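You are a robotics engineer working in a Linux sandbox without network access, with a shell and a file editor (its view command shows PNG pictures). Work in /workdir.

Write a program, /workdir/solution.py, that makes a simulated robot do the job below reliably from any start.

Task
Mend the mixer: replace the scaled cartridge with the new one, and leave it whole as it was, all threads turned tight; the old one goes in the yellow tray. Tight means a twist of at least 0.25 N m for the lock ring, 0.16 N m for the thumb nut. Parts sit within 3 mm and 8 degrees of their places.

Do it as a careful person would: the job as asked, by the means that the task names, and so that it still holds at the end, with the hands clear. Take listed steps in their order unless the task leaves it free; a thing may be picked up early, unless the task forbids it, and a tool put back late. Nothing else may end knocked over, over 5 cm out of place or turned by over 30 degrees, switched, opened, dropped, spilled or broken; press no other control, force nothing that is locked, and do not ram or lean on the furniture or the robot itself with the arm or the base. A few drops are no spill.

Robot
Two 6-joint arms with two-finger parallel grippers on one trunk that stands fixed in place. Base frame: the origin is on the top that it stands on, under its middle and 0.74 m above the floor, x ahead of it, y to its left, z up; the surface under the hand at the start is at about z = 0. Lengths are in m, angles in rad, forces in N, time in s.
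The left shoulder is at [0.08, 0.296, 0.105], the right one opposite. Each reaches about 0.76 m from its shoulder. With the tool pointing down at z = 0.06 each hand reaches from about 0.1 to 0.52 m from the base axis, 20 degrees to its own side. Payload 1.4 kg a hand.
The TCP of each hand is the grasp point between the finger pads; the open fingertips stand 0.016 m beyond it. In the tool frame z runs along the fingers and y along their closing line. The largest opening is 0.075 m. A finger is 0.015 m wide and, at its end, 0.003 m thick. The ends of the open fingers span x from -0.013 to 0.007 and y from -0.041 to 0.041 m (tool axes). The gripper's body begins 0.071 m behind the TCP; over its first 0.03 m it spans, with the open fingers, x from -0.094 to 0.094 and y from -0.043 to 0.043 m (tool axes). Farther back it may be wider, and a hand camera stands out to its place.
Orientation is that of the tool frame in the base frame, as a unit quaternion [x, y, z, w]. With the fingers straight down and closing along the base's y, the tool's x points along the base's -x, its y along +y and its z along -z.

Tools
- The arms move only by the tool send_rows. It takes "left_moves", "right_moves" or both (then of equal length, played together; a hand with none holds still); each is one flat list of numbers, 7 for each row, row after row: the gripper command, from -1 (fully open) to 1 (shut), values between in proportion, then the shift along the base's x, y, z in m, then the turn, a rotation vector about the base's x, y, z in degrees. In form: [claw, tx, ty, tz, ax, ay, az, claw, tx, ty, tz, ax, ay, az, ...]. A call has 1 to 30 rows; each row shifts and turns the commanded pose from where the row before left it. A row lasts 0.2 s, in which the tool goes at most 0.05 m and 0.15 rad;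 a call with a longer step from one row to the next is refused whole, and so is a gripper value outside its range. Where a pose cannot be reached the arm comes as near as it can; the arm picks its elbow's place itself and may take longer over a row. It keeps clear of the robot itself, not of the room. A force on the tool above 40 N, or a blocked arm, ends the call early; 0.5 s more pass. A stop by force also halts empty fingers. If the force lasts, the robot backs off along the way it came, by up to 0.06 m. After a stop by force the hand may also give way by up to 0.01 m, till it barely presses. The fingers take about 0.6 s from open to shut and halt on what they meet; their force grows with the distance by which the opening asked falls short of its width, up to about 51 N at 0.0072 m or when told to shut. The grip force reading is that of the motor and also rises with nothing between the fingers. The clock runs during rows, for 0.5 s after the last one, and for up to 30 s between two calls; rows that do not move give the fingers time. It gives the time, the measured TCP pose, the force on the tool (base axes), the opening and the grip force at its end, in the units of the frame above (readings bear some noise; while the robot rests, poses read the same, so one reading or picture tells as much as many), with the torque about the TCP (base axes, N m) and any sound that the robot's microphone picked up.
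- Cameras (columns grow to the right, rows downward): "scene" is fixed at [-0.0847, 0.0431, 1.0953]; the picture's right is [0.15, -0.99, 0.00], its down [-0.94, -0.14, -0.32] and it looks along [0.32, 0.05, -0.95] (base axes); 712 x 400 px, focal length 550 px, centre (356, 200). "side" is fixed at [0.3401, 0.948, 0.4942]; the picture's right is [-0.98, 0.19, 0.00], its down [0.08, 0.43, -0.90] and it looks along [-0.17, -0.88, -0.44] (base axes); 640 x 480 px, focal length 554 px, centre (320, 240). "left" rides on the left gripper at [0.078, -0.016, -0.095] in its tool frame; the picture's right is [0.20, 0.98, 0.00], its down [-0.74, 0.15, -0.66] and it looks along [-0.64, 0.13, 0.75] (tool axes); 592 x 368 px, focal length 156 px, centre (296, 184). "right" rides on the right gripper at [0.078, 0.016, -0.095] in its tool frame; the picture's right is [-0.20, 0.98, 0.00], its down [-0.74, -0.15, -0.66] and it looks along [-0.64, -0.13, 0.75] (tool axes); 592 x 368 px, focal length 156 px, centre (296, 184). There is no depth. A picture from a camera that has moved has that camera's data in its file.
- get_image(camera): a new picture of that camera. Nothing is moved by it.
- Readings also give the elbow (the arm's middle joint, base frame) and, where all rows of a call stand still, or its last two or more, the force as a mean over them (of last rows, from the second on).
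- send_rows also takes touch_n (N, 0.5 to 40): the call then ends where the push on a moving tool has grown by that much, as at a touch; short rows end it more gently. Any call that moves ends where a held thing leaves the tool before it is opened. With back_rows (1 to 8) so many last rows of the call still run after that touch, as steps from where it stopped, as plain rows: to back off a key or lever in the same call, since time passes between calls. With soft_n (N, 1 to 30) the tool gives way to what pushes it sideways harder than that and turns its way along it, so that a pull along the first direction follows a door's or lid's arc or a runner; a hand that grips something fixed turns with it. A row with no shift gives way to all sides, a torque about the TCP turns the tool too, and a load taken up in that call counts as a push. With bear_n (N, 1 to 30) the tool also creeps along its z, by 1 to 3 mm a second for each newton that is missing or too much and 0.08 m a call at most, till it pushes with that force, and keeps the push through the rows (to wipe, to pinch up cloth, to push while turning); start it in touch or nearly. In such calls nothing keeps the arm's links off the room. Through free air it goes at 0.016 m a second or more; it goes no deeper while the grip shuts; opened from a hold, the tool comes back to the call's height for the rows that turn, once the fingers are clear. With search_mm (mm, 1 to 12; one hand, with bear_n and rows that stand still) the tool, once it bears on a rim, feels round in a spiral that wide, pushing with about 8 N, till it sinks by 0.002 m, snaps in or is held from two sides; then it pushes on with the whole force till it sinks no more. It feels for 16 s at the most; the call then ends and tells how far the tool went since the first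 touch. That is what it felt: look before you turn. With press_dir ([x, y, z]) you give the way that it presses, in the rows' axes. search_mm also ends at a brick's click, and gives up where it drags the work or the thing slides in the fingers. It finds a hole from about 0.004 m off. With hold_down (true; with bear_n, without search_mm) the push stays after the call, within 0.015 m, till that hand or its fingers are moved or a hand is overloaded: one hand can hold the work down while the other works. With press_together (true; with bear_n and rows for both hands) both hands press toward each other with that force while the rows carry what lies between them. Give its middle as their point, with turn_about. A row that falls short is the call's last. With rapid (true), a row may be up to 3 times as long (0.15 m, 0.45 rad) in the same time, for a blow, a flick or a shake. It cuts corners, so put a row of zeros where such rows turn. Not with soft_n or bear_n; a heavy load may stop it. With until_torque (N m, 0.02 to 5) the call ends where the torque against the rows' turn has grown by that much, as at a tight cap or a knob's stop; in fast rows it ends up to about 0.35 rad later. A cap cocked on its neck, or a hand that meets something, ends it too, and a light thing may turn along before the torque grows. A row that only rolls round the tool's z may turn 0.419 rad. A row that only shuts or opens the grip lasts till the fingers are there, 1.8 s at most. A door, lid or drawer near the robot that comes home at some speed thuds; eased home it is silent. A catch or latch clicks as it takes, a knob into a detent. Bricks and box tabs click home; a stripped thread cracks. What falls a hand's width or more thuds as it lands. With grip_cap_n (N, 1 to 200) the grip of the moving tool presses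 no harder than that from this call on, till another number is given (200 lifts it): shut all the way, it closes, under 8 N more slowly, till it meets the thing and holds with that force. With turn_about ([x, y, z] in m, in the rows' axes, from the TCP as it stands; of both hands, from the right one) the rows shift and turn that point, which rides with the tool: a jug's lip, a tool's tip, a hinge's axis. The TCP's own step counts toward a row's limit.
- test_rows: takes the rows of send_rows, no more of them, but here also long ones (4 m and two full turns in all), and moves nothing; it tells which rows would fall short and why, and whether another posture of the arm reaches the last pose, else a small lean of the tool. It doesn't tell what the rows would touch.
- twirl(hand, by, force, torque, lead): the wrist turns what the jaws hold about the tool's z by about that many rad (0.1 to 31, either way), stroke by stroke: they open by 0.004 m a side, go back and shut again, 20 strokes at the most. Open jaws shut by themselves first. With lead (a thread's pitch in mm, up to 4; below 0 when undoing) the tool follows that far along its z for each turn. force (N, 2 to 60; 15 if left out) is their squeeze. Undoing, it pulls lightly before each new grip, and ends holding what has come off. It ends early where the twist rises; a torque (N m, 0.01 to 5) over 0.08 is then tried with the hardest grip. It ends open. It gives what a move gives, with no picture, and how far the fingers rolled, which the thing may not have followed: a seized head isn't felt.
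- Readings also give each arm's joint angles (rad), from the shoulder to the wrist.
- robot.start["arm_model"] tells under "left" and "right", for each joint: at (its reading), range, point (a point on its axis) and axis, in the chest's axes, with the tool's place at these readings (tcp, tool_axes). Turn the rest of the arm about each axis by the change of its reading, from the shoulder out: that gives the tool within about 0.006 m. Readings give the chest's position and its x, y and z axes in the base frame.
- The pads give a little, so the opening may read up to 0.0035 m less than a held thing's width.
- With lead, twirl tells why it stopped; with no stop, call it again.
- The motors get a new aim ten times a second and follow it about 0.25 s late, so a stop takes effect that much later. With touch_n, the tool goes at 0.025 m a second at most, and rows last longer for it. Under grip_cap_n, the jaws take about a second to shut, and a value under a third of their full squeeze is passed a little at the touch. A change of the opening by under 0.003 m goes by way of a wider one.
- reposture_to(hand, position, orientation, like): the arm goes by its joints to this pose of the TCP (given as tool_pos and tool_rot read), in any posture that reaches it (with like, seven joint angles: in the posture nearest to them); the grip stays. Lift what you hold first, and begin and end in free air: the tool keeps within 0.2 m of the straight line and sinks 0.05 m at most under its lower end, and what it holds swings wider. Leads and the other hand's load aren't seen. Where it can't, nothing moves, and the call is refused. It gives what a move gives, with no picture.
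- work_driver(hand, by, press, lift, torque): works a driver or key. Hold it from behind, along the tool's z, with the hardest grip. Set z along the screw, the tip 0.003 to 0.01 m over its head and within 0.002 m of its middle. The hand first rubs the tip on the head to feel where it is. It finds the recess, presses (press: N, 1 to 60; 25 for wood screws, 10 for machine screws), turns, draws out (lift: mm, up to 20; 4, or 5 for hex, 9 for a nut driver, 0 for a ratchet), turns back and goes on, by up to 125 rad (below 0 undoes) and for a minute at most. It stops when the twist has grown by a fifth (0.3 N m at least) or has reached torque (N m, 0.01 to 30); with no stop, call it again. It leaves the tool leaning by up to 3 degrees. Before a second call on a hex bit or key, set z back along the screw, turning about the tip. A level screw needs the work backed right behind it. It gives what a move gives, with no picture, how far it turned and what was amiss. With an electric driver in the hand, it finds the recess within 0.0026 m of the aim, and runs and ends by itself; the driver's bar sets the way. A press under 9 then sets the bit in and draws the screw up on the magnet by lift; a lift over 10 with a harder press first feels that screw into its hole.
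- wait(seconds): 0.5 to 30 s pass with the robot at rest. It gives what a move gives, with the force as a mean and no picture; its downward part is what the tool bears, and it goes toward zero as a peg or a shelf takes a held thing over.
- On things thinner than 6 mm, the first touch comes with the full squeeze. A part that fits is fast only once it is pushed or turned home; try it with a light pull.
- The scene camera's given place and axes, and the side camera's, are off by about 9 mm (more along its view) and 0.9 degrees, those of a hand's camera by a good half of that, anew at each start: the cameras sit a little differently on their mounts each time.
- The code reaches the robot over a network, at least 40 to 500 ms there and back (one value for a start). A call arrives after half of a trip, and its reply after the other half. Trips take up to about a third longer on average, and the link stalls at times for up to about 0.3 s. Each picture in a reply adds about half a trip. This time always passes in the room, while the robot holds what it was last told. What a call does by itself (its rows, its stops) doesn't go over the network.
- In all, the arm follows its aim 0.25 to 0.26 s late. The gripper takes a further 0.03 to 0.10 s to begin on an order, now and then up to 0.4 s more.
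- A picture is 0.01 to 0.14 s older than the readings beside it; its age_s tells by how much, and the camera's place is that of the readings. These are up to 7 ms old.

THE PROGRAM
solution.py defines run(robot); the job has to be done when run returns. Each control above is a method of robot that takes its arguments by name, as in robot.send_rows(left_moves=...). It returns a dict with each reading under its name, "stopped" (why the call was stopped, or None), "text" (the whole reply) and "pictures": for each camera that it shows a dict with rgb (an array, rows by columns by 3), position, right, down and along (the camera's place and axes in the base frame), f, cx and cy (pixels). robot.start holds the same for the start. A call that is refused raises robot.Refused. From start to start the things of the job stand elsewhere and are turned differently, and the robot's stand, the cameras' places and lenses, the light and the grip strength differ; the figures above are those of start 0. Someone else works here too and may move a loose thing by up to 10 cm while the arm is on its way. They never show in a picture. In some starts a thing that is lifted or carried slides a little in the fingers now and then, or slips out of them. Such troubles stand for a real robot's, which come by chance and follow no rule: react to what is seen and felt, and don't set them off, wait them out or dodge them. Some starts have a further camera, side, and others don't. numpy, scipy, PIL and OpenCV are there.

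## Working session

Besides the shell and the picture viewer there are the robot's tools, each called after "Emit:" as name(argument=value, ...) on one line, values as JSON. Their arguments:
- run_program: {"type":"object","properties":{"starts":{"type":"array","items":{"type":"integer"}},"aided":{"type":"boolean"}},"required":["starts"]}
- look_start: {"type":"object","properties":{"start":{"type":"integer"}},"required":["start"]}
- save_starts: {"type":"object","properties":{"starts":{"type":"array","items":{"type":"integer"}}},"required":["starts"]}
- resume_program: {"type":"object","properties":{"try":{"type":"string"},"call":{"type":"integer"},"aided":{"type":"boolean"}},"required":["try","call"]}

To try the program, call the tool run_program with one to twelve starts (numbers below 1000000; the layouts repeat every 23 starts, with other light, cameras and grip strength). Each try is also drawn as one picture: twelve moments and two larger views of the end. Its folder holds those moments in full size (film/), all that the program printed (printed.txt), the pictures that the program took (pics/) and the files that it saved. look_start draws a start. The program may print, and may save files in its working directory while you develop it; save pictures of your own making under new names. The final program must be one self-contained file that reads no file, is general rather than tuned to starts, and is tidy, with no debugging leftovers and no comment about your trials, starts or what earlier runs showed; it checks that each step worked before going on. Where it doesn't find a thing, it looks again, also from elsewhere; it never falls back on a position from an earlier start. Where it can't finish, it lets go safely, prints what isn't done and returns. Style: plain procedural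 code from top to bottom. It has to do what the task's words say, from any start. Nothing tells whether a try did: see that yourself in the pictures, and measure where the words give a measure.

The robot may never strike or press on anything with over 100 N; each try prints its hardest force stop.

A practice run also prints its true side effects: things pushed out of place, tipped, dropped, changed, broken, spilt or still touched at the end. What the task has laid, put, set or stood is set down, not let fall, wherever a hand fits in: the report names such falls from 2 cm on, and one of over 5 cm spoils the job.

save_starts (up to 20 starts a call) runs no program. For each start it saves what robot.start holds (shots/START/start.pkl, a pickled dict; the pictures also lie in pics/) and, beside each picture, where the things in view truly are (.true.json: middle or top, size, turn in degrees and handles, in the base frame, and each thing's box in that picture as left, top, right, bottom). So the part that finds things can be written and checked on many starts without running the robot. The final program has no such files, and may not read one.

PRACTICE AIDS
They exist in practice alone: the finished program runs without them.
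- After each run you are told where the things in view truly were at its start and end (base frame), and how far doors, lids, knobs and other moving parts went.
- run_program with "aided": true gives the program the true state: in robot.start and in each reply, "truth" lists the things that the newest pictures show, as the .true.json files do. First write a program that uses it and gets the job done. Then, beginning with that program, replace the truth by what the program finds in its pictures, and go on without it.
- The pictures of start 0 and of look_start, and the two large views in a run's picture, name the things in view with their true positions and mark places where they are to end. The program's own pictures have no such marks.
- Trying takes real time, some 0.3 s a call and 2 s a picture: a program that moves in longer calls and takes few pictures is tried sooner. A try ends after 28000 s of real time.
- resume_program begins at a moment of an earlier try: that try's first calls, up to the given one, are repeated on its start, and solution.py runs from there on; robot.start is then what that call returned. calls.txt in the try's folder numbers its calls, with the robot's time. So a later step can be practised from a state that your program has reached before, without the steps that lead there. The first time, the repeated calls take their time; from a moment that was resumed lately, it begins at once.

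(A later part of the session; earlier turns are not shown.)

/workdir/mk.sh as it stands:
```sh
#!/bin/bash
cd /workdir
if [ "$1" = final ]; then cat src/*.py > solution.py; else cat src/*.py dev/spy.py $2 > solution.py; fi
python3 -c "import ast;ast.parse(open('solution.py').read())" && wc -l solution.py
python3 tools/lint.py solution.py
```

Emit:
run_program(starts=[3036,3037,3038,3039,3040,3041,3042,3043,3044,3045,3046,3047])

```text
start 3036: the program ran to its end; ended at 1502 s after 753 calls; force stops 0; side effects: none; picture: runs/048_start3036/film.png
truly, at the start (base frame, m): new cartridge middle [0.136, 0.072, 0.043], turned 43.0 degrees; mixer handle middle [0.208, 0.2, 0.136], turned -90.0 degrees; cover dome middle [0.24, 0.2, 0.109], turned -90.0 degrees; thumb nut middle [0.24, 0.2, 0.154], turned -90.0 degrees; yellow tray top [0.35, 0.03, 0.004], turned -160.0 degrees; leaflet middle [0.476, 0.382, 0.133], turned -74.0 degrees; scrap tray middle [0.35, 0.03, 0.013], turned -160.0 degrees
truly, at the end (base frame, m): new cartridge middle [0.238, 0.2, 0.113], turned -90.0 degrees; mixer handle middle [0.208, 0.2, 0.136], turned -90.0 degrees; cover dome middle [0.24, 0.2, 0.109], turned -90.0 degrees; thumb nut middle [0.24, 0.2, 0.154], turned -23.0 degrees; scaled cartridge middle [0.354, 0.029, 0.047], turned -103.0 degrees; yellow tray top [0.35, 0.03, 0.004], turned -160.0 degrees; leaflet middle [0.476, 0.382, 0.133], turned -74.0 degrees
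The mixer is mended.

start 3037: the program ran to its end; ended at 1478 s after 756 calls; force stops 0; side effects: none; picture: runs/048_start3037/film.png
truly, at the start (base frame, m): new cartridge middle [0.16, 0.007, 0.043], turned -179.0 degrees; mixer handle middle [0.308, 0.15, 0.136], turned -90.0 degrees; cover dome middle [0.34, 0.15, 0.109], turned -90.0 degrees; thumb nut middle [0.34, 0.15, 0.154], turned -90.0 degrees; yellow tray top [0.227, -0.153, 0.004], turned -1.0 degrees; scrap tray middle [0.227, -0.153, 0.013], turned -1.0 degrees; leaflet middle [0.63, 0.463, 0.133], turned -89.0 degrees
truly, at the end (base frame, m): new cartridge middle [0.339, 0.15, 0.113], turned -92.0 degrees; mixer handle middle [0.309, 0.151, 0.136], turned -92.0 degrees; cover dome middle [0.34, 0.15, 0.109], turned -96.0 degrees; thumb nut middle [0.34, 0.15, 0.154], turned -21.0 degrees; scaled cartridge middle [0.229, -0.154, 0.047], turned -131.0 degrees; yellow tray top [0.227, -0.153, 0.004], turned -1.0 degrees; scrap tray middle [0.227, -0.153, 0.013], turned -1.0 degrees
The mixer is mended.

start 3038: the program ran to its end; ended at 1222 s after 715 calls; force stops 0; side effects: none; picture: runs/048_start3038/film.png
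truly, at the start (base frame, m): new cartridge middle [0.253, 0.122, 0.043], turned -122.0 degrees; mixer handle middle [0.309, 0.256, 0.136], turned -103.0 degrees; cover dome middle [0.34, 0.25, 0.109], turned -90.0 degrees; thumb nut middle [0.34, 0.25, 0.154], turned -93.0 degrees; yellow tray top [0.334, -0.095, 0.004], turned -52.0 degrees; scrap tray middle [0.334, -0.095, 0.013], turned -52.0 degrees; leaflet middle [0.604, 0.61, 0.133], turned -103.0 degrees
truly, at the end (base frame, m): new cartridge middle [0.338, 0.25, 0.113], turned -90.0 degrees; mixer handle middle [0.308, 0.25, 0.136], turned -90.0 degrees; cover dome middle [0.34, 0.25, 0.109], turned -86.0 degrees; thumb nut middle [0.34, 0.25, 0.154], turned -25.0 degrees; scaled cartridge middle [0.332, -0.09, 0.047], turned -140.0 degrees; yellow tray top [0.335, -0.096, 0.004], turned -52.0 degrees; scrap tray middle [0.335, -0.096, 0.013], turned -52.0 degrees
The mixer is mended.

start 3039: the program ran to its end; ended at 1250 s after 743 calls; force stops 0; side effects: none; picture: runs/048_start3039/film.png
truly, at the start (base frame, m): new cartridge middle [0.159, 0.041, 0.043], turned 97.0 degrees; mixer handle middle [0.258, 0.15, 0.136], turned -90.0 degrees; cover dome middle [0.29, 0.15, 0.109], turned -90.0 degrees; thumb nut middle [0.29, 0.15, 0.154], turned -90.0 degrees; yellow tray top [0.172, -0.124, 0.004], turned -125.0 degrees; leaflet middle [0.463, 0.473, 0.133], turned -89.0 degrees; scrap tray middle [0.172, -0.124, 0.013], turned -125.0 degrees
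truly, at the end (base frame, m): new cartridge middle [0.289, 0.15, 0.113], turned -93.0 degrees; mixer handle middle [0.259, 0.151, 0.136], turned -93.0 degrees; cover dome middle [0.29, 0.15, 0.109], turned -106.0 degrees; thumb nut middle [0.29, 0.15, 0.154], turned -23.0 degrees; scaled cartridge middle [0.172, -0.125, 0.047], turned -132.0 degrees; yellow tray top [0.172, -0.124, 0.004], turned -125.0 degrees; leaflet middle [0.463, 0.473, 0.133], turned -89.0 degrees; scrap tray middle [0.172, -0.124, 0.013], turned -125.0 degrees
The mixer is mended.

start 3040: the program ran to its end; ended at 1224 s after 750 calls; force stops 0; side effects: none; picture: runs/048_start3040/film.png
truly, at the start (base frame, m): new cartridge middle [0.268, 0.161, 0.043], turned 77.0 degrees; mixer handle middle [0.309, 0.256, 0.136], turned -103.0 degrees; cover dome middle [0.34, 0.25, 0.109], turned -90.0 degrees; thumb nut middle [0.34, 0.25, 0.154], turned -93.0 degrees; yellow tray top [0.274, 0.046, 0.004], turned -85.0 degrees; scrap tray middle [0.274, 0.046, 0.013], turned -85.0 degrees; leaflet middle [0.643, 0.561, 0.133], turned -96.0 degrees
truly, at the end (base frame, m): new cartridge middle [0.339, 0.25, 0.113], turned -92.0 degrees; mixer handle middle [0.309, 0.251, 0.136], turned -91.0 degrees; cover dome middle [0.34, 0.25, 0.109], turned -86.0 degrees; thumb nut middle [0.34, 0.25, 0.154], turned -13.0 degrees; scaled cartridge middle [0.273, 0.044, 0.047], turned -133.0 degrees; yellow tray top [0.274, 0.046, 0.004], turned -85.0 degrees
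The mixer is mended.

start 3041: the program ran to its end; ended at 1252 s after 734 calls; force stops 0; side effects: none; picture: runs/048_start3041/film.png
truly, at the start (base frame, m): new cartridge middle [0.153, 0.063, 0.043], turned 59.0 degrees; mixer handle middle [0.258, 0.15, 0.136], turned -90.0 degrees; cover dome middle [0.29, 0.15, 0.109], turned -90.0 degrees; thumb nut middle [0.29, 0.15, 0.154], turned -90.0 degrees; yellow tray top [0.283, -0.192, 0.004], turned -70.0 degrees; leaflet middle [0.577, 0.334, 0.133], turned -78.0 degrees; scrap tray middle [0.283, -0.192, 0.013], turned -70.0 degrees
truly, at the end (base frame, m): new cartridge middle [0.289, 0.15, 0.113], turned -86.0 degrees; mixer handle middle [0.259, 0.149, 0.136], turned -87.0 degrees; cover dome middle [0.29, 0.15, 0.109], turned -90.0 degrees; thumb nut middle [0.29, 0.15, 0.154], turned -20.0 degrees; scaled cartridge middle [0.285, -0.189, 0.047], turned -122.0 degrees; yellow tray top [0.283, -0.192, 0.004], turned -70.0 degrees; scrap tray middle [0.283, -0.192, 0.013], turned -70.0 degrees
The mixer is mended.

start 3042: the program ran to its end; ended at 1173 s after 719 calls; force stops 0; side effects: none; picture: runs/048_start3042/film.png
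truly, at the start (base frame, m): new cartridge middle [0.163, 0.121, 0.043], turned -105.0 degrees; mixer handle middle [0.258, 0.15, 0.136], turned -90.0 degrees; cover dome middle [0.29, 0.15, 0.109], turned -90.0 degrees; thumb nut middle [0.29, 0.15, 0.154], turned -90.0 degrees; yellow tray top [0.143, -0.083, 0.004], turned -14.0 degrees; leaflet middle [0.502, 0.412, 0.133], turned -72.0 degrees; scrap tray middle [0.143, -0.083, 0.013], turned -14.0 degrees
truly, at the end (base frame, m): new cartridge middle [0.288, 0.15, 0.113], turned -88.0 degrees; mixer handle middle [0.258, 0.149, 0.136], turned -89.0 degrees; cover dome middle [0.29, 0.15, 0.109], turned -90.0 degrees; thumb nut middle [0.29, 0.15, 0.154], turned -21.0 degrees; scaled cartridge middle [0.143, -0.086, 0.047], turned -133.0 degrees; yellow tray top [0.143, -0.083, 0.004], turned -14.0 degrees; leaflet middle [0.502, 0.412, 0.133], turned -72.0 degrees; scrap tray middle [0.143, -0.083, 0.013], turned -14.0 degrees
The mixer is mended.

start 3043: the program ran to its end; ended at 1259 s after 712 calls; force stops 0; side effects: none; picture: runs/048_start3043/film.png
truly, at the start (base frame, m): new cartridge middle [0.191, 0.152, 0.043], turned -133.0 degrees; mixer handle middle [0.258, 0.2, 0.136], turned -90.0 degrees; cover dome middle [0.29, 0.2, 0.109], turned -90.0 degrees; thumb nut middle [0.29, 0.2, 0.154], turned -90.0 degrees; yellow tray top [0.194, -0.118, 0.004], turned -104.0 degrees; leaflet middle [0.57, 0.496, 0.133], turned -104.0 degrees; scrap tray middle [0.194, -0.118, 0.013], turned -104.0 degrees
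truly, at the end (base frame, m): new cartridge middle [0.288, 0.2, 0.113], turned -93.0 degrees; mixer handle middle [0.258, 0.201, 0.136], turned -92.0 degrees; cover dome middle [0.29, 0.2, 0.109], turned -92.0 degrees; thumb nut middle [0.29, 0.2, 0.154], turned -23.0 degrees; scaled cartridge middle [0.195, -0.119, 0.047], turned -139.0 degrees; yellow tray top [0.194, -0.118, 0.004], turned -104.0 degrees; scrap tray middle [0.194, -0.118, 0.013], turned -104.0 degrees; leaflet middle [0.57, 0.496, 0.133], turned -104.0 degrees
The mixer is mended.

start 3044: the program ran to its end; ended at 1301 s after 795 calls; force stops 0; side effects: none; picture: runs/048_start3044/film.png
truly, at the start (base frame, m): new cartridge middle [0.303, -0.066, 0.043], turned 37.0 degrees; mixer handle middle [0.308, 0.2, 0.136], turned -90.0 degrees; cover dome middle [0.34, 0.2, 0.109], turned -90.0 degrees; thumb nut middle [0.34, 0.2, 0.154], turned -90.0 degrees; yellow tray top [0.226, 0.095, 0.004], turned 6.0 degrees; leaflet middle [0.559, 0.448, 0.133], turned -92.0 degrees; scrap tray middle [0.226, 0.095, 0.013], turned 6.0 degrees
truly, at the end (base frame, m): new cartridge middle [0.338, 0.2, 0.113], turned -89.0 degrees; mixer handle middle [0.308, 0.2, 0.136], turned -89.0 degrees; cover dome middle [0.34, 0.2, 0.109], turned -89.0 degrees; thumb nut middle [0.34, 0.2, 0.154], turned -20.0 degrees; scaled cartridge middle [0.229, 0.094, 0.047], turned -121.0 degrees; yellow tray top [0.226, 0.095, 0.004], turned 6.0 degrees; leaflet middle [0.559, 0.448, 0.133], turned -92.0 degrees
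The mixer is mended.

start 3045: the program ran to its end; ended at 1533 s after 946 calls; force stops 0; side effects: none; picture: runs/048_start3045/film.png
truly, at the start (base frame, m): new cartridge middle [0.15, 0.11, 0.043], turned 139.0 degrees; mixer handle middle [0.308, 0.15, 0.136], turned -90.0 degrees; cover dome middle [0.34, 0.15, 0.109], turned -90.0 degrees; thumb nut middle [0.34, 0.15, 0.154], turned -90.0 degrees; yellow tray top [0.263, -0.071, 0.004], turned -100.0 degrees; leaflet middle [0.506, 0.518, 0.133], turned -88.0 degrees; scrap tray middle [0.263, -0.071, 0.013], turned -100.0 degrees
truly, at the end (base frame, m): mixer handle middle [0.309, 0.149, 0.136], turned -88.0 degrees; cover dome middle [0.34, 0.15, 0.109], turned -86.0 degrees; thumb nut middle [0.34, 0.15, 0.154], turned -23.0 degrees; scaled cartridge middle [0.265, -0.074, 0.047], turned -123.0 degrees; yellow tray top [0.263, -0.071, 0.004], turned -100.0 degrees; leaflet middle [0.506, 0.518, 0.133], turned -88.0 degrees; scrap tray middle [0.263, -0.071, 0.013], turned -100.0 degrees
Mishap: the handle slipped out of the fingers.
Mishap: the thumb nut slipped out of the fingers.
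The mixer is mended.

start 3046: the program ran to its end; ended at 1304 s after 811 calls; force stops 0; side effects: none; picture: runs/048_start3046/film.png
truly, at the start (base frame, m): new cartridge middle [0.154, 0.024, 0.043], turned -135.0 degrees; mixer handle middle [0.258, 0.2, 0.136], turned -90.0 degrees; cover dome middle [0.29, 0.2, 0.109], turned -90.0 degrees; thumb nut middle [0.29, 0.2, 0.154], turned -90.0 degrees; yellow tray top [0.307, -0.107, 0.004], turned -69.0 degrees; leaflet middle [0.604, 0.383, 0.133], turned -88.0 degrees; scrap tray middle [0.307, -0.107, 0.013], turned -69.0 degrees
truly, at the end (base frame, m): new cartridge middle [0.289, 0.2, 0.113], turned -91.0 degrees; mixer handle middle [0.259, 0.2, 0.136], turned -91.0 degrees; cover dome middle [0.29, 0.2, 0.109], turned -91.0 degrees; thumb nut middle [0.29, 0.2, 0.154], turned -24.0 degrees; scaled cartridge middle [0.311, -0.106, 0.047], turned -123.0 degrees; yellow tray top [0.307, -0.107, 0.004], turned -69.0 degrees; scrap tray middle [0.307, -0.107, 0.013], turned -69.0 degrees
Mishap: the lock ring slipped out of the fingers.
The mixer is mended.

start 3047: the program ran to its end; ended at 1405 s after 729 calls; force stops 0; side effects: none; picture: runs/048_start3047/film.png
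truly, at the start (base frame, m): new cartridge middle [0.271, 0.016, 0.043], turned -73.0 degrees; mixer handle middle [0.308, 0.15, 0.136], turned -90.0 degrees; cover dome middle [0.34, 0.15, 0.109], turned -90.0 degrees; thumb nut middle [0.34, 0.15, 0.154], turned -90.0 degrees; yellow tray top [0.224, -0.082, 0.004], turned 175.0 degrees; scrap tray middle [0.224, -0.082, 0.013], turned 175.0 degrees; leaflet middle [0.488, 0.545, 0.133], turned -104.0 degrees
truly, at the end (base frame, m): new cartridge middle [0.338, 0.15, 0.113], turned -89.0 degrees; mixer handle middle [0.309, 0.149, 0.136], turned -89.0 degrees; cover dome middle [0.34, 0.15, 0.109], turned -90.0 degrees; thumb nut middle [0.34, 0.15, 0.154], turned -21.0 degrees; scaled cartridge middle [0.224, -0.082, 0.047], turned -130.0 degrees; yellow tray top [0.224, -0.082, 0.004], turned 175.0 degrees; leaflet middle [0.488, 0.545, 0.133], turned -104.0 degrees; scrap tray middle [0.224, -0.082, 0.013], turned 175.0 degrees
The mixer is mended.
```

View /workdir/runs/048_start3045/film.png

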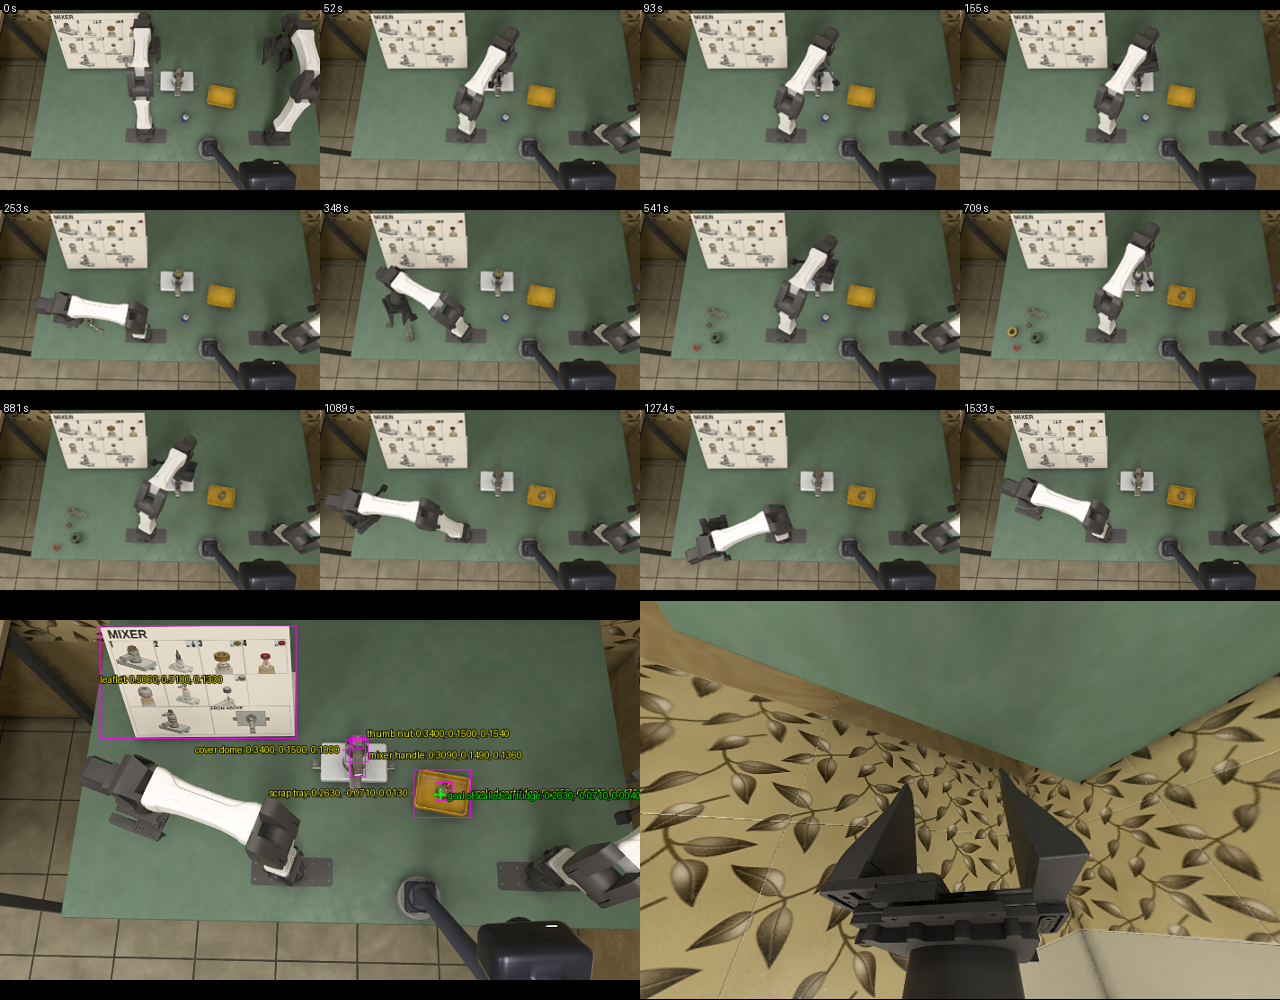

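```bash
cd /workdir; ls runs/048_start3045 runs/048_start3045/film; ls runs/048_start3045/pics | wc -l; grep -c . runs/048_start3045/calls.txt; head -5 runs/048_start3045/calls.txt; df -h /workdir | tail -1
```

```text
runs/048_start3045:
calls.txt
film
film.png
pics
printed.txt
solution.py

runs/048_start3045/film:
00_0s.png
01_52s.png
02_93s.png
03_155s.png
04_253s.png
05_348s.png
06_541s.png
07_709s.png
08_881s.png
09_1089s.png
10_1274s.png
11_1533s.png
372
946
1 2.6 s send_rows
2 3.4 s reposture_to
3 4.6 s reposture_to
4 8.0 s send_rows
5 8.8 s reposture_to
/dev/vda        252G  3.6G   78G   5% /
```

```bash
cd /workdir && cat > dev/zz.py <<'E'

# ---- a harness build is never the final program
_run9 = run
def run(robot):
    _run9(robot)
    raise SystemError("end of harness build")
E
sed -i 's#dev/spy.py \$2 >#dev/spy.py $2 dev/zz.py >#' mk.sh && ./mk.sh dev dev/x10.py && tail -8 solution.py
```

```text
1857 solution.py
undefined: [] unused: []
call unused locals {'cam'}
    _X["may_blind"] = _X["rng"].random() < .3
    _run0(robot)

# ---- a harness build is never the final program
_run9 = run
def run(robot):
    _run9(robot)
    raise SystemError("end of harness build")
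```

Emit:
run_program(starts=[2092,2093,2094,2095,2096,2097,2098,2099,2100,2101,2102,2103], aided=true)

```text
start 2092: the program crashed; ended at 2146 s after 1275 calls; force stops 0; side effects: none; picture: runs/049_start2092/film.png
truly, at the start (base frame, m): new cartridge middle [0.234, -0.081, 0.043], turned -74.0 degrees; mixer handle middle [0.208, 0.1, 0.136], turned -90.0 degrees; cover dome middle [0.24, 0.1, 0.109], turned -90.0 degrees; thumb nut middle [0.24, 0.1, 0.154], turned -90.0 degrees; yellow tray top [0.361, -0.145, 0.004], turned -54.0 degrees; leaflet middle [0.408, 0.455, 0.133], turned -84.0 degrees; scrap tray middle [0.361, -0.145, 0.013], turned -54.0 degrees
truly, at the end (base frame, m): new cartridge middle [0.239, 0.1, 0.113], turned -89.0 degrees; mixer handle middle [0.209, 0.1, 0.136], turned -90.0 degrees; cover dome middle [0.24, 0.1, 0.109], turned -85.0 degrees; thumb nut middle [0.24, 0.1, 0.154], turned -28.0 degrees; scaled cartridge middle [0.366, -0.143, 0.047], turned -97.0 degrees; yellow tray top [0.361, -0.145, 0.004], turned -54.0 degrees; leaflet middle [0.408, 0.455, 0.133], turned -84.0 degrees; scrap tray middle [0.361, -0.145, 0.013], turned -54.0 degrees
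Mishap: 459 the limit collar was dropped.
Mishap: the limit collar is out of reach.
Mishap: the limit collar is out of reach.
Mishap: the limit collar is out of reach.
Mishap: the limit collar is out of reach.
Mishap: the new cartridge slid in the fingers.
The mixer is mended.
Traceback (most recent call last):
  File "solution.py", line 1857, in run
    raise SystemError("end of harness build")
SystemError: end of harness build

start 2093: the program crashed; ended at 1385 s after 895 calls; force stops 0; side effects: none; picture: runs/049_start2093/film.png
truly, at the start (base frame, m): new cartridge middle [0.136, 0.072, 0.043], turned 43.0 degrees; mixer handle middle [0.208, 0.2, 0.136], turned -90.0 degrees; cover dome middle [0.24, 0.2, 0.109], turned -90.0 degrees; thumb nut middle [0.24, 0.2, 0.154], turned -90.0 degrees; yellow tray top [0.35, 0.03, 0.004], turned -160.0 degrees; leaflet middle [0.476, 0.382, 0.133], turned -74.0 degrees; scrap tray middle [0.35, 0.03, 0.013], turned -160.0 degrees
truly, at the end (base frame, m): new cartridge middle [0.239, 0.2, 0.113], turned -89.0 degrees; mixer handle middle [0.208, 0.199, 0.134], turned -90.0 degrees; cover dome middle [0.24, 0.2, 0.109], turned -92.0 degrees; thumb nut middle [-0.013, 0.735, 0.008], turned 73.0 degrees; scaled cartridge middle [0.354, 0.03, 0.047], turned -103.0 degrees; yellow tray top [0.35, 0.03, 0.004], turned -160.0 degrees; leaflet middle [0.476, 0.382, 0.133], turned -74.0 degrees
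Mishap: 129 the thumb nut was dropped (blind).
Mishap: blind.
Mishap: blind.
Mishap: blind.
Mishap: blind.
Mishap: 307 the lock ring was dropped.
Mishap: blind.
Mishap: blind.
Mishap: blind.
Mishap: blind.
Mishap: blind.
Stopped: too many mishaps with the thumb nut.
Not done: put on the thumb nut, straighten the handle.
Traceback (most recent call last):
  File "solution.py", line 1857, in run
    raise SystemError("end of harness build")
SystemError: end of harness build

start 2094: the program crashed; ended at 2517 s after 1550 calls; force stops 0; side effects: none; picture: runs/049_start2094/film.png
truly, at the start (base frame, m): new cartridge middle [0.16, 0.007, 0.043], turned -179.0 degrees; mixer handle middle [0.308, 0.15, 0.136], turned -90.0 degrees; cover dome middle [0.34, 0.15, 0.109], turned -90.0 degrees; thumb nut middle [0.34, 0.15, 0.154], turned -90.0 degrees; yellow tray top [0.227, -0.153, 0.004], turned -1.0 degrees; scrap tray middle [0.227, -0.153, 0.013], turned -1.0 degrees; leaflet middle [0.63, 0.463, 0.133], turned -89.0 degrees
truly, at the end (base frame, m): new cartridge middle [0.068, 0.747, 0.043], turned -2.0 degrees; limit collar middle [0.027, 0.68, 0.005], turned -88.0 degrees; mixer handle middle [0.166, 0.617, 0.007], turned -21.0 degrees; lock ring middle [0.145, 0.74, 0.008], turned 41.0 degrees; cover dome middle [0.505, 0.506, 0.017], turned 180.0 degrees; thumb nut middle [0.09, 0.658, 0.008], turned 49.0 degrees; scaled cartridge middle [0.227, -0.148, 0.047], turned -131.0 degrees; yellow tray top [0.227, -0.153, 0.004], turned -1.0 degrees; scrap tray middle [0.227, -0.153, 0.013], turned -1.0 degrees
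Mishap: the handle slipped out of the fingers.
Mishap: the handle slipped out of the fingers.
Mishap: 294 the limit collar was dropped.
Mishap: 486 the new cartridge was dropped.
Mishap: 615 the lock ring was dropped.
Mishap: 802 the limit collar was dropped.
Mishap: the cover dome slipped out of the fingers.
Mishap: the cover dome is not to be seen.
Mishap: the cover dome is not to be seen.
Mishap: the cover dome is not to be seen.
Mishap: the cover dome is not to be seen.
Mishap: the cover dome is not to be seen.
Mishap: the cover dome is not to be seen.
Mishap: the cover dome is not to be seen.
Mishap: the cover dome is not to be seen.
Mishap: the cover dome is not to be seen.
Stopped: too many mishaps with the cover dome.
Not done: remove the cover dome, put on the new cartridge, put on the lock ring, put on the limit collar, put on the cover dome, put on the handle, put on the thumb nut, straighten the handle.
Traceback (most recent call last):
  File "solution.py", line 1857, in run
    raise SystemError("end of harness build")
SystemError: end of harness build

start 2095: the program crashed; ended at 1179 s after 783 calls; force stops 0; side effects: none; picture: runs/049_start2095/film.png
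truly, at the start (base frame, m): new cartridge middle [0.253, 0.122, 0.043], turned -122.0 degrees; mixer handle middle [0.309, 0.256, 0.136], turned -103.0 degrees; cover dome middle [0.34, 0.25, 0.109], turned -90.0 degrees; thumb nut middle [0.34, 0.25, 0.154], turned -93.0 degrees; yellow tray top [0.334, -0.095, 0.004], turned -52.0 degrees; scrap tray middle [0.334, -0.095, 0.013], turned -52.0 degrees; leaflet middle [0.604, 0.61, 0.133], turned -103.0 degrees
truly, at the end (base frame, m): new cartridge middle [0.189, 0.612, 0.021], turned -55.0 degrees; limit collar middle [0.102, 0.642, 0.005], turned -1.0 degrees; mixer handle middle [0.167, 0.616, 0.007], turned -19.0 degrees; lock ring middle [0.143, 0.738, 0.008], turned -49.0 degrees; cover dome middle [0.01, 0.619, 0.017], turned 19.0 degrees; thumb nut middle [0.232, 0.713, 0.008], turned 48.0 degrees; scaled cartridge middle [0.333, -0.09, 0.047], turned -139.0 degrees; yellow tray top [0.335, -0.095, 0.004], turned -52.0 degrees; scrap tray middle [0.335, -0.095, 0.013], turned -52.0 degrees
Mishap: 131 the thumb nut was dropped.
Mishap: the thumb nut is out of reach.
Mishap: the thumb nut is out of reach.
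Mishap: the thumb nut is out of reach.
Mishap: the thumb nut is out of reach.
Mishap: 452 the new cartridge was dropped.
Mishap: the new cartridge is out of reach.
Mishap: the new cartridge is out of reach.
Mishap: the new cartridge is out of reach.
Mishap: the new cartridge is out of reach.
Mishap: the new cartridge is out of reach.
Mishap: the new cartridge is out of reach.
Mishap: the new cartridge is out of reach.
Mishap: the new cartridge is out of reach.
Mishap: the new cartridge is out of reach.
Stopped: too many mishaps with the new cartridge.
Not done: remove the new cartridge, put on the new cartridge, put on the lock ring, put on the limit collar, put on the cover dome, put on the handle, put on the thumb nut, straighten the handle.
Traceback (most recent call last):
  File "solution.py", line 1857, in run
    raise SystemError("end of harness build")
SystemError: end of harness build

start 2096: the program crashed; ended at 1984 s after 1281 calls; force stops 0; side effects: none; picture: runs/049_start2096/film.png
truly, at the start (base frame, m): new cartridge middle [0.159, 0.041, 0.043], turned 97.0 degrees; mixer handle middle [0.258, 0.15, 0.136], turned -90.0 degrees; cover dome middle [0.29, 0.15, 0.109], turned -90.0 degrees; thumb nut middle [0.29, 0.15, 0.154], turned -90.0 degrees; yellow tray top [0.172, -0.124, 0.004], turned -125.0 degrees; leaflet middle [0.463, 0.473, 0.133], turned -89.0 degrees; scrap tray middle [0.172, -0.124, 0.013], turned -125.0 degrees
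truly, at the end (base frame, m): new cartridge middle [0.159, 0.041, 0.043], turned 97.0 degrees; limit collar middle [0.331, 0.113, 0.027], turned -89.0 degrees; mixer handle middle [0.169, 0.632, 0.007], turned -18.0 degrees; lock ring middle [0.315, 0.212, 0.03], turned -128.0 degrees; cover dome middle [0.353, 0.323, 0.027], turned 40.0 degrees; thumb nut middle [0.104, 0.674, 0.008], turned 134.0 degrees; scaled cartridge middle [0.171, -0.127, 0.047], turned -132.0 degrees; yellow tray top [0.172, -0.124, 0.004], turned -125.0 degrees; leaflet middle [0.463, 0.473, 0.133], turned -89.0 degrees; scrap tray middle [0.172, -0.124, 0.013], turned -125.0 degrees
Mishap: 128 the thumb nut was dropped.
Mishap: 258 the cover dome was dropped.
Mishap: the cover dome is not to be seen.
Mishap: the cover dome is not to be seen.
Mishap: the cover dome is not to be seen.
Mishap: the cover dome is not to be seen.
Mishap: 515 the limit collar was dropped.
Mishap: the limit collar is out of reach.
Mishap: the limit collar is out of reach.
Mishap: the limit collar is out of reach.
Mishap: the limit collar is out of reach.
Mishap: 700 the lock ring was dropped.
Mishap: the lock ring is not to be seen.
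Mishap: the lock ring is not to be seen.
Mishap: the lock ring is not to be seen.
Mishap: the lock ring is not to be seen.
Mishap: the lock ring is not to be seen.
Mishap: the lock ring is not to be seen.
Mishap: the lock ring is not to be seen.
Mishap: the lock ring is not to be seen.
Mishap: the lock ring is not to be seen.
Stopped: too many mishaps with the lock ring.
Not done: remove the lock ring, remove the limit collar, remove the cover dome, put on the new cartridge, put on the lock ring, put on the limit collar, put on the cover dome, put on the handle, put on the thumb nut, straighten the handle.
Traceback (most recent call last):
  File "solution.py", line 1857, in run
    raise SystemError("end of harness build")
SystemError: end of harness build

start 2097: the program crashed; ended at 1482 s after 868 calls; force stops 0; side effects: none; picture: runs/049_start2097/film.png
truly, at the start (base frame, m): new cartridge middle [0.268, 0.161, 0.043], turned 77.0 degrees; mixer handle middle [0.309, 0.256, 0.136], turned -103.0 degrees; cover dome middle [0.34, 0.25, 0.109], turned -90.0 degrees; thumb nut middle [0.34, 0.25, 0.154], turned -93.0 degrees; yellow tray top [0.274, 0.046, 0.004], turned -85.0 degrees; scrap tray middle [0.274, 0.046, 0.013], turned -85.0 degrees; leaflet middle [0.643, 0.561, 0.133], turned -96.0 degrees
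truly, at the end (base frame, m): new cartridge middle [0.339, 0.251, 0.113], turned -90.0 degrees; mixer handle middle [0.309, 0.25, 0.136], turned -90.0 degrees; cover dome middle [0.34, 0.25, 0.109], turned -54.0 degrees; thumb nut middle [0.34, 0.25, 0.154], turned -17.0 degrees; scaled cartridge middle [0.276, 0.042, 0.047], turned -132.0 degrees; yellow tray top [0.274, 0.046, 0.004], turned -85.0 degrees
Mishap: 567 the cover dome was dropped.
The mixer is mended.
Traceback (most recent call last):
  File "solution.py", line 1857, in run
    raise SystemError("end of harness build")
SystemError: end of harness build

start 2098: the program crashed; ended at 2326 s after 1083 calls; force stops 0; side effects: none; picture: runs/049_start2098/film.png
truly, at the start (base frame, m): new cartridge middle [0.153, 0.063, 0.043], turned 59.0 degrees; mixer handle middle [0.258, 0.15, 0.136], turned -90.0 degrees; cover dome middle [0.29, 0.15, 0.109], turned -90.0 degrees; thumb nut middle [0.29, 0.15, 0.154], turned -90.0 degrees; yellow tray top [0.283, -0.192, 0.004], turned -70.0 degrees; leaflet middle [0.577, 0.334, 0.133], turned -78.0 degrees; scrap tray middle [0.283, -0.192, 0.013], turned -70.0 degrees
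truly, at the end (base frame, m): new cartridge middle [0.289, 0.15, 0.113], turned -90.0 degrees; mixer handle middle [0.259, 0.149, 0.136], turned -90.0 degrees; cover dome middle [0.29, 0.15, 0.109], turned -89.0 degrees; thumb nut middle [0.29, 0.15, 0.154], turned 73.0 degrees; scaled cartridge middle [0.285, -0.186, 0.047], turned -121.0 degrees; yellow tray top [0.283, -0.192, 0.004], turned -70.0 degrees; scrap tray middle [0.283, -0.192, 0.013], turned -70.0 degrees
Mishap: 240 the lock ring was dropped.
Mishap: 545 the limit collar was dropped.
Mishap: 705 the handle was dropped.
Mishap: 850 the thumb nut was dropped.
The mixer is mended.
Traceback (most recent call last):
  File "solution.py", line 1857, in run
    raise SystemError("end of harness build")
SystemError: end of harness build

start 2099: the program crashed; ended at 2706 s after 1612 calls; force stops 0; side effects: none; picture: runs/049_start2099/film.png
truly, at the start (base frame, m): new cartridge middle [0.163, 0.121, 0.043], turned -105.0 degrees; mixer handle middle [0.258, 0.15, 0.136], turned -90.0 degrees; cover dome middle [0.29, 0.15, 0.109], turned -90.0 degrees; thumb nut middle [0.29, 0.15, 0.154], turned -90.0 degrees; yellow tray top [0.143, -0.083, 0.004], turned -14.0 degrees; leaflet middle [0.502, 0.412, 0.133], turned -72.0 degrees; scrap tray middle [0.143, -0.083, 0.013], turned -14.0 degrees
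truly, at the end (base frame, m): new cartridge middle [0.288, 0.15, 0.113], turned -91.0 degrees; mixer handle middle [0.258, 0.151, 0.136], turned -91.0 degrees; cover dome middle [0.29, 0.15, 0.109], turned -57.0 degrees; thumb nut middle [0.29, 0.15, 0.154], turned 52.0 degrees; scaled cartridge middle [0.146, -0.086, 0.047], turned -133.0 degrees; yellow tray top [0.143, -0.083, 0.004], turned -14.0 degrees; leaflet middle [0.502, 0.412, 0.133], turned -72.0 degrees; scrap tray middle [0.143, -0.083, 0.013], turned -14.0 degrees
Mishap: 257 the lock ring was dropped.
Mishap: 587 the cover dome was dropped.
Mishap: the cover dome cannot be stood up.
Mishap: 1414 the thumb nut was dropped.
The mixer is mended.
Traceback (most recent call last):
  File "solution.py", line 1857, in run
    raise SystemError("end of harness build")
SystemError: end of harness build

start 2100: the program crashed; ended at 1750 s after 1022 calls; force stops 0; side effects: none; picture: runs/049_start2100/film.png
truly, at the start (base frame, m): new cartridge middle [0.191, 0.152, 0.043], turned -133.0 degrees; mixer handle middle [0.258, 0.2, 0.136], turned -90.0 degrees; cover dome middle [0.29, 0.2, 0.109], turned -90.0 degrees; thumb nut middle [0.29, 0.2, 0.154], turned -90.0 degrees; yellow tray top [0.194, -0.118, 0.004], turned -104.0 degrees; leaflet middle [0.57, 0.496, 0.133], turned -104.0 degrees; scrap tray middle [0.194, -0.118, 0.013], turned -104.0 degrees
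truly, at the end (base frame, m): new cartridge middle [0.289, 0.2, 0.113], turned -92.0 degrees; mixer handle middle [0.259, 0.201, 0.136], turned -92.0 degrees; cover dome middle [0.29, 0.2, 0.109], turned -79.0 degrees; thumb nut middle [0.29, 0.2, 0.154], turned 39.0 degrees; scaled cartridge middle [0.199, -0.119, 0.047], turned -138.0 degrees; yellow tray top [0.194, -0.118, 0.004], turned -104.0 degrees; scrap tray middle [0.194, -0.118, 0.013], turned -104.0 degrees; leaflet middle [0.57, 0.496, 0.133], turned -104.0 degrees
Mishap: 125 the thumb nut was dropped.
Mishap: the thumb nut is out of reach.
Mishap: the thumb nut is out of reach.
Mishap: the thumb nut is out of reach.
Mishap: the thumb nut is out of reach.
Mishap: 488 the lock ring was dropped.
Mishap: 676 the limit collar was dropped.
The mixer is mended.
Traceback (most recent call last):
  File "solution.py", line 1857, in run
    raise SystemError("end of harness build")
SystemError: end of harness build

start 2101: the program crashed; ended at 2378 s after 1219 calls; force stops 0; side effects: none; picture: runs/049_start2101/film.png
truly, at the start (base frame, m): new cartridge middle [0.303, -0.066, 0.043], turned 37.0 degrees; mixer handle middle [0.308, 0.2, 0.136], turned -90.0 degrees; cover dome middle [0.34, 0.2, 0.109], turned -90.0 degrees; thumb nut middle [0.34, 0.2, 0.154], turned -90.0 degrees; yellow tray top [0.226, 0.095, 0.004], turned 6.0 degrees; leaflet middle [0.559, 0.448, 0.133], turned -92.0 degrees; scrap tray middle [0.226, 0.095, 0.013], turned 6.0 degrees
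truly, at the end (base frame, m): new cartridge middle [0.303, -0.066, 0.043], turned 37.0 degrees; limit collar middle [0.038, 0.689, 0.005], turned 67.0 degrees; mixer handle middle [0.313, 0.159, 0.035], turned 179.0 degrees; lock ring middle [0.159, 0.738, 0.008], turned -94.0 degrees; cover dome middle [0.178, 0.632, 0.017], turned 1.0 degrees; thumb nut middle [0.105, 0.659, 0.008], turned 131.0 degrees; scaled cartridge middle [0.212, 0.097, 0.047], turned -124.0 degrees; yellow tray top [0.208, 0.1, 0.004], turned -11.0 degrees; leaflet middle [0.559, 0.448, 0.133], turned -92.0 degrees
Mishap: 130 the thumb nut was dropped.
Mishap: 265 the handle was dropped.
Mishap: the handle cannot be stood up.
Mishap: the handle cannot be stood up.
Mishap: the handle cannot be stood up.
Mishap: the handle cannot be stood up.
Mishap: 599 the limit collar was dropped.
Mishap: 729 the lock ring was dropped.
Mishap: the handle cannot be stood up.
Mishap: the handle cannot be stood up.
Mishap: the handle cannot be stood up.
Mishap: the handle cannot be stood up.
Mishap: the handle cannot be stood up.
Stopped: too many mishaps with the handle.
Not done: remove the handle, put on the new cartridge, put on the lock ring, put on the limit collar, put on the cover dome, put on the handle, put on the thumb nut, straighten the handle.
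Traceback (most recent call last):
  File "solution.py", line 1857, in run
    raise SystemError("end of harness build")
SystemError: end of harness build

start 2102: the program crashed; ended at 1819 s after 1198 calls; force stops 0; side effects: none; picture: runs/049_start2102/film.png
truly, at the start (base frame, m): new cartridge middle [0.15, 0.11, 0.043], turned 139.0 degrees; mixer handle middle [0.308, 0.15, 0.136], turned -90.0 degrees; cover dome middle [0.34, 0.15, 0.109], turned -90.0 degrees; thumb nut middle [0.34, 0.15, 0.154], turned -90.0 degrees; yellow tray top [0.263, -0.071, 0.004], turned -100.0 degrees; leaflet middle [0.506, 0.518, 0.133], turned -88.0 degrees; scrap tray middle [0.263, -0.071, 0.013], turned -100.0 degrees
truly, at the end (base frame, m): new cartridge middle [-0.002, 0.628, 0.043], turned 17.0 degrees; limit collar middle [0.078, 0.656, 0.005], turned 29.0 degrees; mixer handle middle [0.125, 0.651, 0.007], turned -11.0 degrees; lock ring middle [0.212, 0.708, 0.008], turned -17.0 degrees; cover dome middle [0.179, 0.62, 0.017], turned 10.0 degrees; thumb nut middle [-0.008, 0.73, 0.008], turned 100.0 degrees; scaled cartridge middle [0.265, -0.072, 0.047], turned -122.0 degrees; yellow tray top [0.263, -0.071, 0.004], turned -100.0 degrees; leaflet middle [0.506, 0.518, 0.133], turned -88.0 degrees; scrap tray middle [0.263, -0.071, 0.013], turned -100.0 degrees
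Mishap: 129 the thumb nut was dropped (blind).
Mishap: blind.
Mishap: blind.
Mishap: blind.
Mishap: blind.
Mishap: 649 the handle was dropped.
Mishap: the handle is out of reach.
Mishap: the handle is out of reach.
Mishap: the handle is out of reach.
Mishap: the handle is out of reach.
Mishap: 922 the new cartridge was dropped.
Mishap: the handle cannot be stood up.
Mishap: the handle is out of reach.
Mishap: the handle is out of reach.
Mishap: the handle is out of reach.
Mishap: the handle is out of reach.
Stopped: too many mishaps with the handle.
Not done: remove the handle, put on the new cartridge, put on the lock ring, put on the limit collar, put on the cover dome, put on the handle, put on the thumb nut, straighten the handle.
Traceback (most recent call last):
  File "solution.py", line 1857, in run
    raise SystemError("end of harness build")
SystemError: end of harness build

start 2103: the program crashed; ended at 1973 s after 1061 calls; force stops 0; side effects: none; picture: runs/049_start2103/film.png
truly, at the start (base frame, m): new cartridge middle [0.154, 0.024, 0.043], turned -135.0 degrees; mixer handle middle [0.258, 0.2, 0.136], turned -90.0 degrees; cover dome middle [0.29, 0.2, 0.109], turned -90.0 degrees; thumb nut middle [0.29, 0.2, 0.154], turned -90.0 degrees; yellow tray top [0.307, -0.107, 0.004], turned -69.0 degrees; leaflet middle [0.604, 0.383, 0.133], turned -88.0 degrees; scrap tray middle [0.307, -0.107, 0.013], turned -69.0 degrees
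truly, at the end (base frame, m): new cartridge middle [0.289, 0.2, 0.113], turned -93.0 degrees; mixer handle middle [0.259, 0.201, 0.136], turned -92.0 degrees; cover dome middle [0.29, 0.2, 0.109], turned -92.0 degrees; thumb nut middle [0.29, 0.2, 0.154], turned -23.0 degrees; scaled cartridge middle [0.311, -0.103, 0.047], turned -124.0 degrees; yellow tray top [0.307, -0.107, 0.004], turned -69.0 degrees; scrap tray middle [0.307, -0.107, 0.013], turned -69.0 degrees
Mishap: 153 the handle was dropped.
Mishap: the handle is out of reach.
Mishap: the handle is out of reach.
Mishap: the handle is out of reach.
Mishap: the handle is out of reach.
Mishap: the handle is out of reach.
Mishap: 625 the lock ring was dropped.
The mixer is mended.
Traceback (most recent call last):
  File "solution.py", line 1857, in run
    raise SystemError("end of harness build")
SystemError: end of harness build
```

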